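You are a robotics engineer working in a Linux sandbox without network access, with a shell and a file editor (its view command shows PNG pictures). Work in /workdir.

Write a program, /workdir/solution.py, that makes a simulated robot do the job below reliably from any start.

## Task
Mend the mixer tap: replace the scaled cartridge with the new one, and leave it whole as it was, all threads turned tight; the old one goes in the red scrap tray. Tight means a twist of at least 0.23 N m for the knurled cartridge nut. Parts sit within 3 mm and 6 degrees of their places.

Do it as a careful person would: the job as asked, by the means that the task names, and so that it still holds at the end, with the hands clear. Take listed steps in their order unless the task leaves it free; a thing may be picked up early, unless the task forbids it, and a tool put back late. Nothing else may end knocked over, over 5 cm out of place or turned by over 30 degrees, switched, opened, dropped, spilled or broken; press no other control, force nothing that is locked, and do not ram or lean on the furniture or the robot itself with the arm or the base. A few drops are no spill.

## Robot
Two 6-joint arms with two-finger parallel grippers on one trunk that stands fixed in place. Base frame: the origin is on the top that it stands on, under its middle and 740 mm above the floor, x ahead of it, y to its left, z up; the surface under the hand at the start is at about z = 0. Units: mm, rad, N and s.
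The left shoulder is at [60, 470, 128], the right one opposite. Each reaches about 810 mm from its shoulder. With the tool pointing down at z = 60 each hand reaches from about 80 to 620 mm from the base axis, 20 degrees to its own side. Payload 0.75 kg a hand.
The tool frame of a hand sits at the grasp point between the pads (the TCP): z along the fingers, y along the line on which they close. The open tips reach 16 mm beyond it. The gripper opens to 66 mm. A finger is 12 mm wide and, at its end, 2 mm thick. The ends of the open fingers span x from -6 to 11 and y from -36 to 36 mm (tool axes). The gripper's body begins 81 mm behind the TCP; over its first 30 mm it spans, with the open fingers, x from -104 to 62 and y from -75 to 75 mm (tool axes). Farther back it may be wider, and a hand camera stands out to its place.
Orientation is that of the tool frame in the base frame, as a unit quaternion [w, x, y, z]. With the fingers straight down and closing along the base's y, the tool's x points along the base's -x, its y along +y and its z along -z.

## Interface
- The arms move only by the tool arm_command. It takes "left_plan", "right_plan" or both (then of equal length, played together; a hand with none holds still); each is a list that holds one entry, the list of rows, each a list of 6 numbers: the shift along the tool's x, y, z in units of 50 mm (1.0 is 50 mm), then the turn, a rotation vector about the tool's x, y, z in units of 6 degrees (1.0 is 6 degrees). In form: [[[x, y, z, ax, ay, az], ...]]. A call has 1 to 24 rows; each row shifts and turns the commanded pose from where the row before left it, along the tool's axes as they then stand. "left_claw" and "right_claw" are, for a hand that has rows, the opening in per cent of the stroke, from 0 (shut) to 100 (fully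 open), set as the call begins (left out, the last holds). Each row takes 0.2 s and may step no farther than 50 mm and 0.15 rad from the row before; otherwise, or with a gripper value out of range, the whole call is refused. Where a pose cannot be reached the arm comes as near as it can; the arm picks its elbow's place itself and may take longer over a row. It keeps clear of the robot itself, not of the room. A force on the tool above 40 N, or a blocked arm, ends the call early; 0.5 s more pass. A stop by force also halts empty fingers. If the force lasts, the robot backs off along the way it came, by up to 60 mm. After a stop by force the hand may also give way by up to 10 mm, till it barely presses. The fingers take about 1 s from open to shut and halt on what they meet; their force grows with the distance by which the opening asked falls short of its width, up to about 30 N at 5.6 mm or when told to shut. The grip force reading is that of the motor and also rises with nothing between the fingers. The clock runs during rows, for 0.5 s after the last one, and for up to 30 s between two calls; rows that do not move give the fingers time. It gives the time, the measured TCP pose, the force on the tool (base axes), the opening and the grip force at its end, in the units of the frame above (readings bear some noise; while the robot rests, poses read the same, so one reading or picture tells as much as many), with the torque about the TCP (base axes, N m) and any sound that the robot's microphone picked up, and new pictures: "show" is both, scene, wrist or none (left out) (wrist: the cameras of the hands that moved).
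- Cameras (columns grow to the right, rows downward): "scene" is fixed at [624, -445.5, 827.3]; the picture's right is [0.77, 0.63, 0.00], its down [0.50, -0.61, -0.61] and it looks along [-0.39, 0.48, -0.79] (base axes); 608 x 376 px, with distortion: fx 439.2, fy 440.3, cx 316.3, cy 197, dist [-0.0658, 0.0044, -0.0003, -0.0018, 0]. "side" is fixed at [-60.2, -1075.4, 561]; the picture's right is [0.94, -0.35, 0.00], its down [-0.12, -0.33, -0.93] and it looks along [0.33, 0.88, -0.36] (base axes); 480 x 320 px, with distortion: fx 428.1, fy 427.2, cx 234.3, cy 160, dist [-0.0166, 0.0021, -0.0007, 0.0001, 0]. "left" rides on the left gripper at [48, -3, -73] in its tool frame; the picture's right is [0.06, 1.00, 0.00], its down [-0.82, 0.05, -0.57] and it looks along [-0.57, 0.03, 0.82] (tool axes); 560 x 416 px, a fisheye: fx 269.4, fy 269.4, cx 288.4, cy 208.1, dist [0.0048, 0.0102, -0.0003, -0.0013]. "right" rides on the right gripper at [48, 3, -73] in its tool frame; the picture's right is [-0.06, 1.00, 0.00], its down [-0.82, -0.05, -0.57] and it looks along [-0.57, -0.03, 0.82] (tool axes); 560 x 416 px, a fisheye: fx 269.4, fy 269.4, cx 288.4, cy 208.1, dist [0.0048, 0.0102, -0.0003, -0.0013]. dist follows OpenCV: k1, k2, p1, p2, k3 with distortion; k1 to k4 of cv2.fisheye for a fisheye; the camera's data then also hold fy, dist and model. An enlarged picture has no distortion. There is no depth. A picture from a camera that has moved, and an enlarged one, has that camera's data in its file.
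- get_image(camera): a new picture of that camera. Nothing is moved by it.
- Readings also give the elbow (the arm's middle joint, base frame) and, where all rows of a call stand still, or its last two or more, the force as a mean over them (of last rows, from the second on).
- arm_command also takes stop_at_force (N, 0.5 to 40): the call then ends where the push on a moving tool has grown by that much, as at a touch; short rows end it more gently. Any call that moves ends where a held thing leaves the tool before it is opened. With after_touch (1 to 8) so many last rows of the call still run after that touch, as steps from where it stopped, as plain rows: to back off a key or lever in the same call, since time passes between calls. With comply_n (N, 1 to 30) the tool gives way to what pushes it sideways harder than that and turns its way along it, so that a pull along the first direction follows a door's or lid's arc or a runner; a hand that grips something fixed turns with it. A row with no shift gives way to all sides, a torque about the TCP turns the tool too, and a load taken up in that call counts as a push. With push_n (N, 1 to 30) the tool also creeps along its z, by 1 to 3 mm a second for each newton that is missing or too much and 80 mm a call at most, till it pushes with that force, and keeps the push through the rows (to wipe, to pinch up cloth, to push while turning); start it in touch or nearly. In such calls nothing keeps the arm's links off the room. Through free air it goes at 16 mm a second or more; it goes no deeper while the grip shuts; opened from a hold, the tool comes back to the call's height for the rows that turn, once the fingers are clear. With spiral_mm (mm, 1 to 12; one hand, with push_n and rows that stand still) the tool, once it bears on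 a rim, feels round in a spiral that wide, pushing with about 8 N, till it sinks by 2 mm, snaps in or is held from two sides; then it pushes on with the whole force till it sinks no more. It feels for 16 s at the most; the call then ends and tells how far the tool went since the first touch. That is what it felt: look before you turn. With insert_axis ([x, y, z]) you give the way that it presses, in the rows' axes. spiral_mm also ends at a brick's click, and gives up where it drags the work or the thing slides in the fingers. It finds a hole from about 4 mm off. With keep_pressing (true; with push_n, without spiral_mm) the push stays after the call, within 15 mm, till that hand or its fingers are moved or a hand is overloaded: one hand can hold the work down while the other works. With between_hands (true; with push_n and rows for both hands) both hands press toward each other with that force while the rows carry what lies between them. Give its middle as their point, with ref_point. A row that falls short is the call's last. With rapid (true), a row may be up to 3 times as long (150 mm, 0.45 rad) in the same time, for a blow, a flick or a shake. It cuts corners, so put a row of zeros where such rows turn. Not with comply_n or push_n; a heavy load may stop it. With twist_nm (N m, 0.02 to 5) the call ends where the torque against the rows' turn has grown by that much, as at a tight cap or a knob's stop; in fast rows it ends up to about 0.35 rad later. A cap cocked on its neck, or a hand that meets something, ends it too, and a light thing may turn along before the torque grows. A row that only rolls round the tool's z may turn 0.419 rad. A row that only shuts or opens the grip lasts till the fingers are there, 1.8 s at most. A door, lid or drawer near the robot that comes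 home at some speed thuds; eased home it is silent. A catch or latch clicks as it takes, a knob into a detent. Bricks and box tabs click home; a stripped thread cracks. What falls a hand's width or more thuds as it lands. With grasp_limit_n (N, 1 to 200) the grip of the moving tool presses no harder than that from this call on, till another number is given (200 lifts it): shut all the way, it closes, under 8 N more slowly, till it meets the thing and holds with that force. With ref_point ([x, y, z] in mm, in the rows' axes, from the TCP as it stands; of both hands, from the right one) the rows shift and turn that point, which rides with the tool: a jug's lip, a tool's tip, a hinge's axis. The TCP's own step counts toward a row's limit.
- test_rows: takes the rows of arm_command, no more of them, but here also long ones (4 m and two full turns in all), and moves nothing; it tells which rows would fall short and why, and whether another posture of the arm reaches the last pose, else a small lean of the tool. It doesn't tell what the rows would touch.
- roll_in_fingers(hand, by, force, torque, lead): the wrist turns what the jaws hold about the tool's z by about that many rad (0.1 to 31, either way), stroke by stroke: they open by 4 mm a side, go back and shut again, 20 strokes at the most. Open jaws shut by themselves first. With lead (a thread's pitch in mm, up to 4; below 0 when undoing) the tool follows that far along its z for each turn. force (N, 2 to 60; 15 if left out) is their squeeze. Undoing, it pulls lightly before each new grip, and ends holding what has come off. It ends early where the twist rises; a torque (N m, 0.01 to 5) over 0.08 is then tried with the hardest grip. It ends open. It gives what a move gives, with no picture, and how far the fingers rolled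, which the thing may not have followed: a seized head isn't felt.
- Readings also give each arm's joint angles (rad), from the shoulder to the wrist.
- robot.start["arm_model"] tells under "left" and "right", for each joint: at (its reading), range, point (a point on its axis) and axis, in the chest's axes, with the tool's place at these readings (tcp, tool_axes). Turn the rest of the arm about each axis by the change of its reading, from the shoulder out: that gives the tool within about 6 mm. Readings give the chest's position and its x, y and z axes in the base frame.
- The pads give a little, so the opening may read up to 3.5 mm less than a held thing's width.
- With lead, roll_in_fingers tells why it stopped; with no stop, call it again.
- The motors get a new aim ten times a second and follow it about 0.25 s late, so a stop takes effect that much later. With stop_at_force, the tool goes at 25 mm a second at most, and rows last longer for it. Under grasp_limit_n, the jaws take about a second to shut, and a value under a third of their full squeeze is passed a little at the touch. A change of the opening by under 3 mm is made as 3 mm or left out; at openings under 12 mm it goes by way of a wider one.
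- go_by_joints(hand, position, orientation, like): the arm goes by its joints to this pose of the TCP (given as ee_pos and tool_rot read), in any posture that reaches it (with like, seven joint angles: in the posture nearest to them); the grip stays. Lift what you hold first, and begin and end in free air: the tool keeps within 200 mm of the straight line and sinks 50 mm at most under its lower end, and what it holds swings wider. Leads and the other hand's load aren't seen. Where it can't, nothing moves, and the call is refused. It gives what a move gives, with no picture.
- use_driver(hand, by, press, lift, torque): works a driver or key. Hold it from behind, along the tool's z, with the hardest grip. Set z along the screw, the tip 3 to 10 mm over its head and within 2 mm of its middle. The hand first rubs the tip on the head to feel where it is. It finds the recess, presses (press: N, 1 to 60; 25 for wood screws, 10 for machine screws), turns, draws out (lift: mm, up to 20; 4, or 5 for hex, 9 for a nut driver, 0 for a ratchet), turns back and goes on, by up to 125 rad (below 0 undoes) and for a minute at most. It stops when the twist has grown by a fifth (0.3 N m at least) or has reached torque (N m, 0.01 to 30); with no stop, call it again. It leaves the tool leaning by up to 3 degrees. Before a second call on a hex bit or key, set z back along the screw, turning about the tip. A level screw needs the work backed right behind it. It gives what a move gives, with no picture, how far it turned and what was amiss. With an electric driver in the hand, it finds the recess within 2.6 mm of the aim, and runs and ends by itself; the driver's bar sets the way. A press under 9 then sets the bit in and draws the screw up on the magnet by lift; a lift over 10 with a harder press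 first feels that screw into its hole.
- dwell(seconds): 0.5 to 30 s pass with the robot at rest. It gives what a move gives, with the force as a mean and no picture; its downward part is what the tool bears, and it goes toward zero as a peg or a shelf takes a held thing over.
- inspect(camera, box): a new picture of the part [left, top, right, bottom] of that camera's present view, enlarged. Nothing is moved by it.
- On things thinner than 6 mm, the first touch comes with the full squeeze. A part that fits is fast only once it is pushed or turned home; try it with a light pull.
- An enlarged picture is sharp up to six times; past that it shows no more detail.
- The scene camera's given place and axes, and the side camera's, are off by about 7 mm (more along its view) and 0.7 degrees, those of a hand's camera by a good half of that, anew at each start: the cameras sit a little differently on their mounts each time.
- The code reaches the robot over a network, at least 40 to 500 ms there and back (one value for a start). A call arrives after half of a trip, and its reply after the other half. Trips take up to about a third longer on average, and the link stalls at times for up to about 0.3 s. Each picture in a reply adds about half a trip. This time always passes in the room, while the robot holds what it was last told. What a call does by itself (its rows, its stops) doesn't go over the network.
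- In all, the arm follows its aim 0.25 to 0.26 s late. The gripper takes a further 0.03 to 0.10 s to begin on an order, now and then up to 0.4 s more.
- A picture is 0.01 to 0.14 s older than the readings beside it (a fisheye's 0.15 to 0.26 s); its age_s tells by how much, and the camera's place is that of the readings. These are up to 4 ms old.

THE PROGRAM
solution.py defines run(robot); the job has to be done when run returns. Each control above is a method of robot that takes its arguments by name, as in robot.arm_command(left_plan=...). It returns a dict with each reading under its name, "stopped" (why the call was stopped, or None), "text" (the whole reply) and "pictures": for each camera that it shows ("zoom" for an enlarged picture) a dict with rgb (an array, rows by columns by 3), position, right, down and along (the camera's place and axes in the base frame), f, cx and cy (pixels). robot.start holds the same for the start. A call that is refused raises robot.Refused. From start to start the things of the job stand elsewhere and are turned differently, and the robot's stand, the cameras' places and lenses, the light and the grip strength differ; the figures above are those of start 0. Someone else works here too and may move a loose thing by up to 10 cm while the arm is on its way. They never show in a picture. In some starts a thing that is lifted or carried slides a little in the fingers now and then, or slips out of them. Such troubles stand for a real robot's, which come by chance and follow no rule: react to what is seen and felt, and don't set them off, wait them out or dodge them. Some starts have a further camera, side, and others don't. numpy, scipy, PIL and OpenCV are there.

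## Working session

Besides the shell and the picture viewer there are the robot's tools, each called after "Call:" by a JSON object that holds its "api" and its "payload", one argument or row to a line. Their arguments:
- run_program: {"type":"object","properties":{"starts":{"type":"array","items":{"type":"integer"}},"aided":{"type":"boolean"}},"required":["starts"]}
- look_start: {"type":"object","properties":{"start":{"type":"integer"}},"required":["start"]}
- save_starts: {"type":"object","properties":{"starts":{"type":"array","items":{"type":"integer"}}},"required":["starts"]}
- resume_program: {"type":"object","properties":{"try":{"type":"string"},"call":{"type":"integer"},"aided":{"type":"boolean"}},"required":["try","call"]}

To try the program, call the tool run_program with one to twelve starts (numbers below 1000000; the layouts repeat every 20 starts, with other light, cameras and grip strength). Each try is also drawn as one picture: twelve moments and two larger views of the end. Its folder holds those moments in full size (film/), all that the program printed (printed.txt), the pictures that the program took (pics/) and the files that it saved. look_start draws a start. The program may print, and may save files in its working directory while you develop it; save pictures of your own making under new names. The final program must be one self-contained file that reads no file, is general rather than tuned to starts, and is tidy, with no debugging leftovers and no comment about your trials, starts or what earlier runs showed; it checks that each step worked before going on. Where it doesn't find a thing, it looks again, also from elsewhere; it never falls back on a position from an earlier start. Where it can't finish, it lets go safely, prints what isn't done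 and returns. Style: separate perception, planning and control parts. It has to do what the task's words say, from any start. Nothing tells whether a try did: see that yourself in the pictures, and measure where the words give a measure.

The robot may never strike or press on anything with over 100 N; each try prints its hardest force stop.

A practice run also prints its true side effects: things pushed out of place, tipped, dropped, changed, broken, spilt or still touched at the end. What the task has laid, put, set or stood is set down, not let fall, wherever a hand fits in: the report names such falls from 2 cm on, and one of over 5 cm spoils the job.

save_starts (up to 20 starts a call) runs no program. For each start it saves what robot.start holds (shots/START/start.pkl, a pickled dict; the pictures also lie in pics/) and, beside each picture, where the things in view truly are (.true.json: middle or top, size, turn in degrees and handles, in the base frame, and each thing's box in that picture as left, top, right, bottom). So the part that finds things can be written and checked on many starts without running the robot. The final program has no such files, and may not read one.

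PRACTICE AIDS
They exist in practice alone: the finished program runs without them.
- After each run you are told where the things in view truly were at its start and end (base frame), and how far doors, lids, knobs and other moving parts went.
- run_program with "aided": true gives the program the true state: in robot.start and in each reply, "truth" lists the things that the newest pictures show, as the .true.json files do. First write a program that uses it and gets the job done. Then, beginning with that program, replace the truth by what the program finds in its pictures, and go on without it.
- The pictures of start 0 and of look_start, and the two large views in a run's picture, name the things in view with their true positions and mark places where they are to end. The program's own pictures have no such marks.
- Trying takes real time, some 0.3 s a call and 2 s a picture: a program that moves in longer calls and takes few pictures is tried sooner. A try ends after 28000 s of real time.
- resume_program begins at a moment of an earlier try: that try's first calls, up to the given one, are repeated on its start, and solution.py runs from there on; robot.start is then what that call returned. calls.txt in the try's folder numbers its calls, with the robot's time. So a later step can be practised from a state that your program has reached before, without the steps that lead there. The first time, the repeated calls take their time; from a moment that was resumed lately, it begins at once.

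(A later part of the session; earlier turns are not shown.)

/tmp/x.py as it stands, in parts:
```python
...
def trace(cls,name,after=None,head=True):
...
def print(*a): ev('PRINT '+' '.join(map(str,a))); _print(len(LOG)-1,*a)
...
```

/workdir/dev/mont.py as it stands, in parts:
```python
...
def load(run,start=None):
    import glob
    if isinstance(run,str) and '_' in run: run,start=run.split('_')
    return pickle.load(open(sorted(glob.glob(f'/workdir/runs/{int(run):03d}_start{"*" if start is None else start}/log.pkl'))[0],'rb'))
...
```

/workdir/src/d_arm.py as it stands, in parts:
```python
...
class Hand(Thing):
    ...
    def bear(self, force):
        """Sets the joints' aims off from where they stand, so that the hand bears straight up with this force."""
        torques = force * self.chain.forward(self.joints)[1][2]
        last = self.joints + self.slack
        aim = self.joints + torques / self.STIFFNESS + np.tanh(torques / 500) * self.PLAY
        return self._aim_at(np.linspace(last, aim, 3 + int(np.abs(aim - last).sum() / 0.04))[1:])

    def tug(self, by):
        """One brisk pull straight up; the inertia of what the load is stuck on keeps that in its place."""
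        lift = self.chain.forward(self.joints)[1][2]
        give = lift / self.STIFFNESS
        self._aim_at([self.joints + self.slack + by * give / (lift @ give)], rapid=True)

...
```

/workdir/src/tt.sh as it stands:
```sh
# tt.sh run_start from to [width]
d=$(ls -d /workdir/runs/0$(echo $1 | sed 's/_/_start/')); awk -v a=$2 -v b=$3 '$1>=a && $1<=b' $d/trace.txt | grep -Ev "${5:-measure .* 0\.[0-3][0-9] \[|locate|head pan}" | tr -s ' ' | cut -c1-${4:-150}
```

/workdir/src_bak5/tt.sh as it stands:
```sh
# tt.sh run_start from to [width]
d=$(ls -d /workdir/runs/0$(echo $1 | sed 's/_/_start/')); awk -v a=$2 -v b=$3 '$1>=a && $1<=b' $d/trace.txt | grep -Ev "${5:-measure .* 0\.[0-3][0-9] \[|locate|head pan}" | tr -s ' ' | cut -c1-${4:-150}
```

Call:
{"api": "run_program", "payload": {
  "starts": [110,111,112,113,114,115,116,117],
  "aided": true
}}

```text
start 110: the program ran to its end; ended at 365 s after 195 calls; force stops 0; side effects: none; picture: runs/050_start110/film.png
truly, at the start (base frame, mm): new cartridge middle [298.0, 102.0, 38.0], turned -80.0 degrees; cartridge cover middle [320.0, -20.0, 124.0], turned -90.0 degrees; mixer lever middle [291.0, -20.0, 156.0], turned -90.0 degrees; mixer scrap top [255.0, -225.0, 13.0], turned -90.0 degrees; basin mixer tap middle [292.0, -20.0, 63.0], turned -90.0 degrees; red scrap tray middle [255.0, -225.0, 20.0], turned -90.0 degrees; grey work board middle [310.0, -20.0, 11.0], turned -90.0 degrees; tap leaflet middle [583.0, -63.0, 133.0], turned -90.0 degrees
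truly, at the end (base frame, mm): new cartridge middle [298.0, 102.0, 38.0], turned -81.0 degrees; cartridge cover middle [320.0, -20.0, 124.0], turned -90.0 degrees; knurled cartridge nut middle [320.0, -20.0, 121.0], turned -90.0 degrees; mixer lever middle [291.0, -20.0, 156.0], turned -90.0 degrees; scaled cartridge middle [320.0, -20.0, 130.0], turned -90.0 degrees; mixer scrap top [255.0, -225.0, 13.0], turned -90.0 degrees; red scrap tray middle [255.0, -225.0, 20.0], turned -90.0 degrees; tap leaflet middle [583.0, -63.0, 133.0], turned -90.0 degrees
29 DROP [-33. 275.  25.] tilt 90
33   found [-10.8 259.9  29. ] y-61 t90.0
67   STOOD [  6. 241.  20.] tilt 0
86 DROP [-132.  153.   24.] tilt 90
90   found [-106.1  132.1   29. ] y-34 t90.0
125   STOOD [-33. 221.  20.] tilt 0
calls 196 pics 43 clock 365.3 real 500 cpu 47

start 111: the program ran to its end; ended at 770 s after 367 calls; force stops 0; side effects: mixer lever was dropped, not set down; picture: runs/050_start111/film.png
truly, at the start (base frame, mm): new cartridge middle [207.0, 204.0, 38.0], turned -143.0 degrees; cartridge cover middle [220.0, -20.0, 124.0], turned -90.0 degrees; mixer lever middle [191.0, -20.0, 156.0], turned -90.0 degrees; mixer scrap top [155.0, -225.0, 13.0], turned -90.0 degrees; basin mixer tap middle [192.0, -20.0, 63.0], turned -90.0 degrees; grey work board middle [210.0, -20.0, 11.0], turned -90.0 degrees; tap leaflet middle [487.0, -27.0, 133.0], turned -87.0 degrees; red scrap tray middle [155.0, -225.0, 20.0], turned -90.0 degrees
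truly, at the end (base frame, mm): new cartridge middle [588.0, 311.0, 12.0], turned -173.0 degrees; cartridge cover middle [220.0, -20.0, 124.0], turned -90.0 degrees; knurled cartridge nut middle [220.0, -20.0, 121.0], turned -90.0 degrees; mixer lever middle [191.0, -19.0, 156.0], turned -91.0 degrees; scaled cartridge middle [220.0, -20.0, 130.0], turned -90.0 degrees; mixer scrap top [155.0, -225.0, 13.0], turned -90.0 degrees; red scrap tray middle [155.0, -225.0, 20.0], turned -90.0 degrees; tap leaflet middle [487.0, -27.0, 133.0], turned -87.0 degrees
32 DROP [-130.  177.   20.] tilt 0
35   found [-100.7  178.2    9. ] y10 t0.0
54 DROP [-98. 216.  20.] tilt 180
58   found [-88.8 184.5  31. ] y180 t180.0
127   STOOD [-109.  286.   20.] tilt 0
147 DROP [-57. 187.  20.] tilt 0
150   found [-74.3 159.7   9. ] y-128 t0.0
169 DROP [-66. 245.  20.] tilt 180
181   found [-44.4 224.   31. ] y0 t180.0
227 Trouble: the fingers were held up on their way round the lever
298   STOOD [-104.  294.   20.] tilt 0
calls 368 pics 82 clock 769.9 real 985 cpu 132

start 112: the program ran to its end; ended at 438 s after 154 calls; force stops 0; side effects: none; picture: runs/050_start112/film.png
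truly, at the start (base frame, mm): new cartridge middle [375.0, 217.0, 38.0], turned 170.0 degrees; cartridge cover middle [320.0, 30.0, 124.0], turned -90.0 degrees; mixer lever middle [291.0, 30.0, 156.0], turned -90.0 degrees; mixer scrap top [255.0, -175.0, 13.0], turned -90.0 degrees; basin mixer tap middle [292.0, 30.0, 63.0], turned -90.0 degrees; red scrap tray middle [255.0, -175.0, 20.0], turned -90.0 degrees; grey work board middle [310.0, 30.0, 11.0], turned -90.0 degrees; tap leaflet middle [578.0, 24.0, 133.0], turned -89.0 degrees
truly, at the end (base frame, mm): new cartridge middle [375.0, 217.0, 38.0], turned 170.0 degrees; cartridge cover middle [320.0, 30.0, 124.0], turned -90.0 degrees; mixer lever middle [271.0, 129.0, 25.0], turned 44.0 degrees; scaled cartridge middle [320.0, 30.0, 130.0], turned -90.0 degrees; mixer scrap top [255.0, -175.0, 13.0], turned -90.0 degrees; red scrap tray middle [255.0, -175.0, 20.0], turned -90.0 degrees; basin mixer tap middle [292.0, 30.0, 63.0], turned -90.0 degrees
30 DROP [-112.  195.   20.] tilt 0
34   found [-75.5 196.    9. ] y-4 t0.0
52 DROP [-57. 307.  20.] tilt 0
56   found [-20.8 299.5   9. ] y-20 t0.0
75 DROP [-56.  99.  25.] tilt 90
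80   found [-46.  132.8  29. ] y64 t90.0
93 Trouble: the fingers did not close squarely on the lever
113 Trouble: the fingers were held up on their way round the lever
123 Trouble: the lever is not where it was
129 Trouble: the left hand has no free way to its goal
130 Trouble: the left hand has no free way to its goal
145 Trouble: the fingers were held up on their way round the lever
146 FATAL too many tries [-53.  97.  25.] tilt 90
calls 155 pics 38 clock 438.0 real 793 cpu 264

start 113: the program ran to its end; ended at 572 s after 304 calls; force stops 1, the hardest at 40 N; side effects: mixer lever was dropped, not set down; picture: runs/050_start113/film.png
truly, at the start (base frame, mm): new cartridge middle [410.0, 56.0, 38.0], turned 136.0 degrees; cartridge cover middle [320.0, 30.0, 124.0], turned -90.0 degrees; mixer lever middle [291.0, 30.0, 156.0], turned -90.0 degrees; mixer scrap top [255.0, -175.0, 13.0], turned -90.0 degrees; basin mixer tap middle [292.0, 30.0, 63.0], turned -90.0 degrees; red scrap tray middle [255.0, -175.0, 20.0], turned -90.0 degrees; grey work board middle [310.0, 30.0, 11.0], turned -90.0 degrees; tap leaflet middle [581.0, 38.0, 133.0], turned -90.0 degrees
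truly, at the end (base frame, mm): new cartridge middle [410.0, 56.0, 38.0], turned 136.0 degrees; cartridge cover middle [321.0, 29.0, 124.0], turned -92.0 degrees; mixer lever middle [293.0, 30.0, 156.0], turned -91.0 degrees; mixer scrap top [255.0, -175.0, 13.0], turned -90.0 degrees; red scrap tray middle [255.0, -175.0, 20.0], turned -90.0 degrees
29 DROP [-60. 109.  25.] tilt 90
32   found [-22.5 105.1  29. ] y1 t90.0
37 Trouble: the lever is not where it was
92   STOOD [-30. 253.  20.] tilt 0
110 DROP [-84. 165.  20.] tilt 0
114   found [-51.  174.4   9. ] y17 t0.0
133 DROP [ 44. 208.  20.] tilt 0
137   found [ 53.4 180.8   9. ] y-81 t0.0
155 DROP [ -0. 127.  20.] tilt 180
159   found [  8.4 157.3  31. ] y0 t180.0
164 Trouble: the lever is not where it was
243   STOOD [-77. 188.  20.] tilt 0
calls 305 pics 78 clock 572.2 real 830 cpu 144

start 114: the program ran to its end; ended at 185 s after 57 calls; force stops 0; side effects: none; picture: runs/050_start114/film.png
truly, at the start (base frame, mm): new cartridge middle [196.0, 178.0, 38.0], turned -100.0 degrees; cartridge cover middle [220.0, -20.0, 124.0], turned -90.0 degrees; mixer lever middle [191.0, -20.0, 156.0], turned -90.0 degrees; mixer scrap top [155.0, -225.0, 13.0], turned -90.0 degrees; basin mixer tap middle [192.0, -20.0, 63.0], turned -90.0 degrees; tap leaflet middle [481.0, 21.0, 133.0], turned -91.0 degrees; grey work board middle [210.0, -20.0, 11.0], turned -90.0 degrees; red scrap tray middle [155.0, -225.0, 20.0], turned -90.0 degrees
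truly, at the end (base frame, mm): new cartridge middle [196.0, 179.0, 38.0], turned -101.0 degrees; cartridge cover middle [220.0, -21.0, 124.0], turned -90.0 degrees; mixer lever middle [219.0, 162.0, 20.0], turned 115.0 degrees; scaled cartridge middle [220.0, -20.0, 130.0], turned -90.0 degrees; mixer scrap top [155.0, -225.0, 13.0], turned -90.0 degrees; red scrap tray middle [155.0, -225.0, 20.0], turned -90.0 degrees; tap leaflet middle [481.0, 21.0, 133.0], turned -91.0 degrees
30 DROP [  6. 187.  20.] tilt 180
34   found [ 26.3 193.5  31. ] y0 t180.0
34 Trouble: no hand can take the lever from where it is
38 Trouble: no hand can take the lever from where it is
42 Trouble: no hand can take the lever from where it is
46 Trouble: no hand can take the lever from where it is
50 Trouble: no hand can take the lever from where it is
54 Trouble: no hand can take the lever from where it is
55 FATAL too many tries [  6. 187.  20.] tilt 180
calls 58 pics 22 clock 184.9 real 360 cpu 118

start 115: the program ran to its end; ended at 190 s after 75 calls; force stops 2, the hardest at 40 N; side effects: mixer body was pushed out of place; picture: runs/050_start115/film.png
truly, at the start (base frame, mm): new cartridge middle [415.0, -1.0, 38.0], turned 121.0 degrees; cartridge cover middle [320.0, 30.0, 124.0], turned -90.0 degrees; mixer lever middle [291.0, 30.0, 156.0], turned -90.0 degrees; mixer scrap top [255.0, -175.0, 13.0], turned -90.0 degrees; basin mixer tap middle [292.0, 30.0, 63.0], turned -90.0 degrees; red scrap tray middle [255.0, -175.0, 20.0], turned -90.0 degrees; grey work board middle [310.0, 30.0, 11.0], turned -90.0 degrees; tap leaflet middle [585.0, 49.0, 133.0], turned -92.0 degrees
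truly, at the end (base frame, mm): new cartridge middle [416.0, -1.0, 38.0], turned 121.0 degrees; cartridge cover middle [302.0, 122.0, 124.0], turned -163.0 degrees; mixer lever middle [295.0, 150.0, 156.0], turned -163.0 degrees; mixer scrap top [256.0, -175.0, 13.0], turned -90.0 degrees; basin mixer tap middle [295.0, 150.0, 63.0], turned -163.0 degrees; red scrap tray middle [256.0, -175.0, 20.0], turned -90.0 degrees
38 Trouble: the lever was held up as it was lifted
41 Trouble: the left hand was stopped on its way: stopped in row 14 (left hand): the force on the tool passed its limit at 40 N (the readings are from after the stop); the commanded pose is now the measured one
44 Trouble: the lever slipped out of the fingers
50 Trouble: no hand can take the lever from where it is
67 Trouble: no hand can take the lever from where it is
71 Trouble: no hand can take the lever from where it is
72 FATAL too many tries [-30. 122. 156.] tilt 0
calls 76 pics 34 clock 190.0 real 416 cpu 101

start 116: the program ran to its end; ended at 1417 s after 468 calls; force stops 0; side effects: none; picture: runs/050_start116/film.png
truly, at the start (base frame, mm): new cartridge middle [317.0, 202.0, 38.0], turned -78.0 degrees; cartridge cover middle [320.0, 30.0, 124.0], turned -90.0 degrees; mixer lever middle [291.0, 30.0, 156.0], turned -90.0 degrees; mixer scrap top [255.0, -175.0, 13.0], turned -90.0 degrees; basin mixer tap middle [292.0, 30.0, 63.0], turned -90.0 degrees; red scrap tray middle [255.0, -175.0, 20.0], turned -90.0 degrees; grey work board middle [310.0, 30.0, 11.0], turned -90.0 degrees; tap leaflet middle [591.0, 32.0, 133.0], turned -90.0 degrees
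truly, at the end (base frame, mm): new cartridge middle [317.0, 202.0, 38.0], turned -78.0 degrees; cartridge cover middle [321.0, 30.0, 124.0], turned -90.0 degrees; mixer lever middle [220.0, 400.0, 16.0], turned -10.0 degrees; scaled cartridge middle [320.0, 30.0, 130.0], turned -90.0 degrees; mixer scrap top [255.0, -175.0, 13.0], turned -90.0 degrees; red scrap tray middle [255.0, -175.0, 20.0], turned -90.0 degrees; basin mixer tap middle [292.0, 30.0, 63.0], turned -90.0 degrees
31 DROP [-137.  275.   20.] tilt 0
35   found [-100.7  273.     9. ] y-9 t0.0
58 DROP [-74. 203.  20.] tilt 0
62   found [-74.5 233.1   9. ] y106 t0.0
81 DROP [-140.  220.   20.] tilt 0
85   found [-104.   230.4    9. ] y16 t0.0
106 DROP [-107.  368.   16.] tilt 174
187   found [ -34.  -135.7   29. ] y7 t90.0
192 Trouble: the lever is not where it was
239 Trouble: the lever is not where it was
286 Trouble: the lever is not where it was
334 Trouble: the lever is not where it was
381 Trouble: the lever is not where it was
465 FATAL the lever is nowhere to be seen [-107.  368.   16.] tilt 174
calls 469 pics 244 clock 1417.0 real 2176 cpu 846

start 117: the program ran to its end; ended at 409 s after 161 calls; force stops 0; side effects: none; picture: runs/050_start117/film.png
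truly, at the start (base frame, mm): new cartridge middle [338.0, 257.0, 38.0], turned 165.0 degrees; cartridge cover middle [320.0, 80.0, 124.0], turned -90.0 degrees; mixer lever middle [291.0, 80.0, 156.0], turned -90.0 degrees; mixer scrap top [255.0, -125.0, 13.0], turned -90.0 degrees; basin mixer tap middle [292.0, 80.0, 63.0], turned -90.0 degrees; red scrap tray middle [255.0, -125.0, 20.0], turned -90.0 degrees; grey work board middle [310.0, 80.0, 11.0], turned -90.0 degrees; tap leaflet middle [598.0, 111.0, 133.0], turned -91.0 degrees
truly, at the end (base frame, mm): new cartridge middle [338.0, 257.0, 38.0], turned 166.0 degrees; cartridge cover middle [320.0, 80.0, 124.0], turned -90.0 degrees; mixer lever middle [323.0, 292.0, 20.0], turned -121.0 degrees; scaled cartridge middle [320.0, 80.0, 130.0], turned -90.0 degrees; mixer scrap top [255.0, -125.0, 13.0], turned -90.0 degrees; basin mixer tap middle [292.0, 80.0, 63.0], turned -90.0 degrees; tap leaflet middle [598.0, 111.0, 133.0], turned -91.0 degrees; red scrap tray middle [255.0, -125.0, 20.0], turned -90.0 degrees; grey work board middle [310.0, 80.0, 11.0], turned -90.0 degrees
31 DROP [-176.  169.   22.] tilt 90
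34   found [-144.4  168.5   29. ] y-8 t90.0
103   STOOD [-27. 244.  20.] tilt 0
122 DROP [ -0. 203.  20.] tilt 180
128   found [-22.2 226.9  31. ] y14 t180.0
128 Trouble: no hand can take the lever from where it is
134 Trouble: no hand can take the lever from where it is
140 Trouble: no hand can take the lever from where it is
146 Trouble: no hand can take the lever from where it is
152 Trouble: no hand can take the lever from where it is
158 Trouble: no hand can take the lever from where it is
159 FATAL too many tries [ -0. 203.  20.] tilt 180
calls 162 pics 56 clock 408.6 real 745 cpu 229
```

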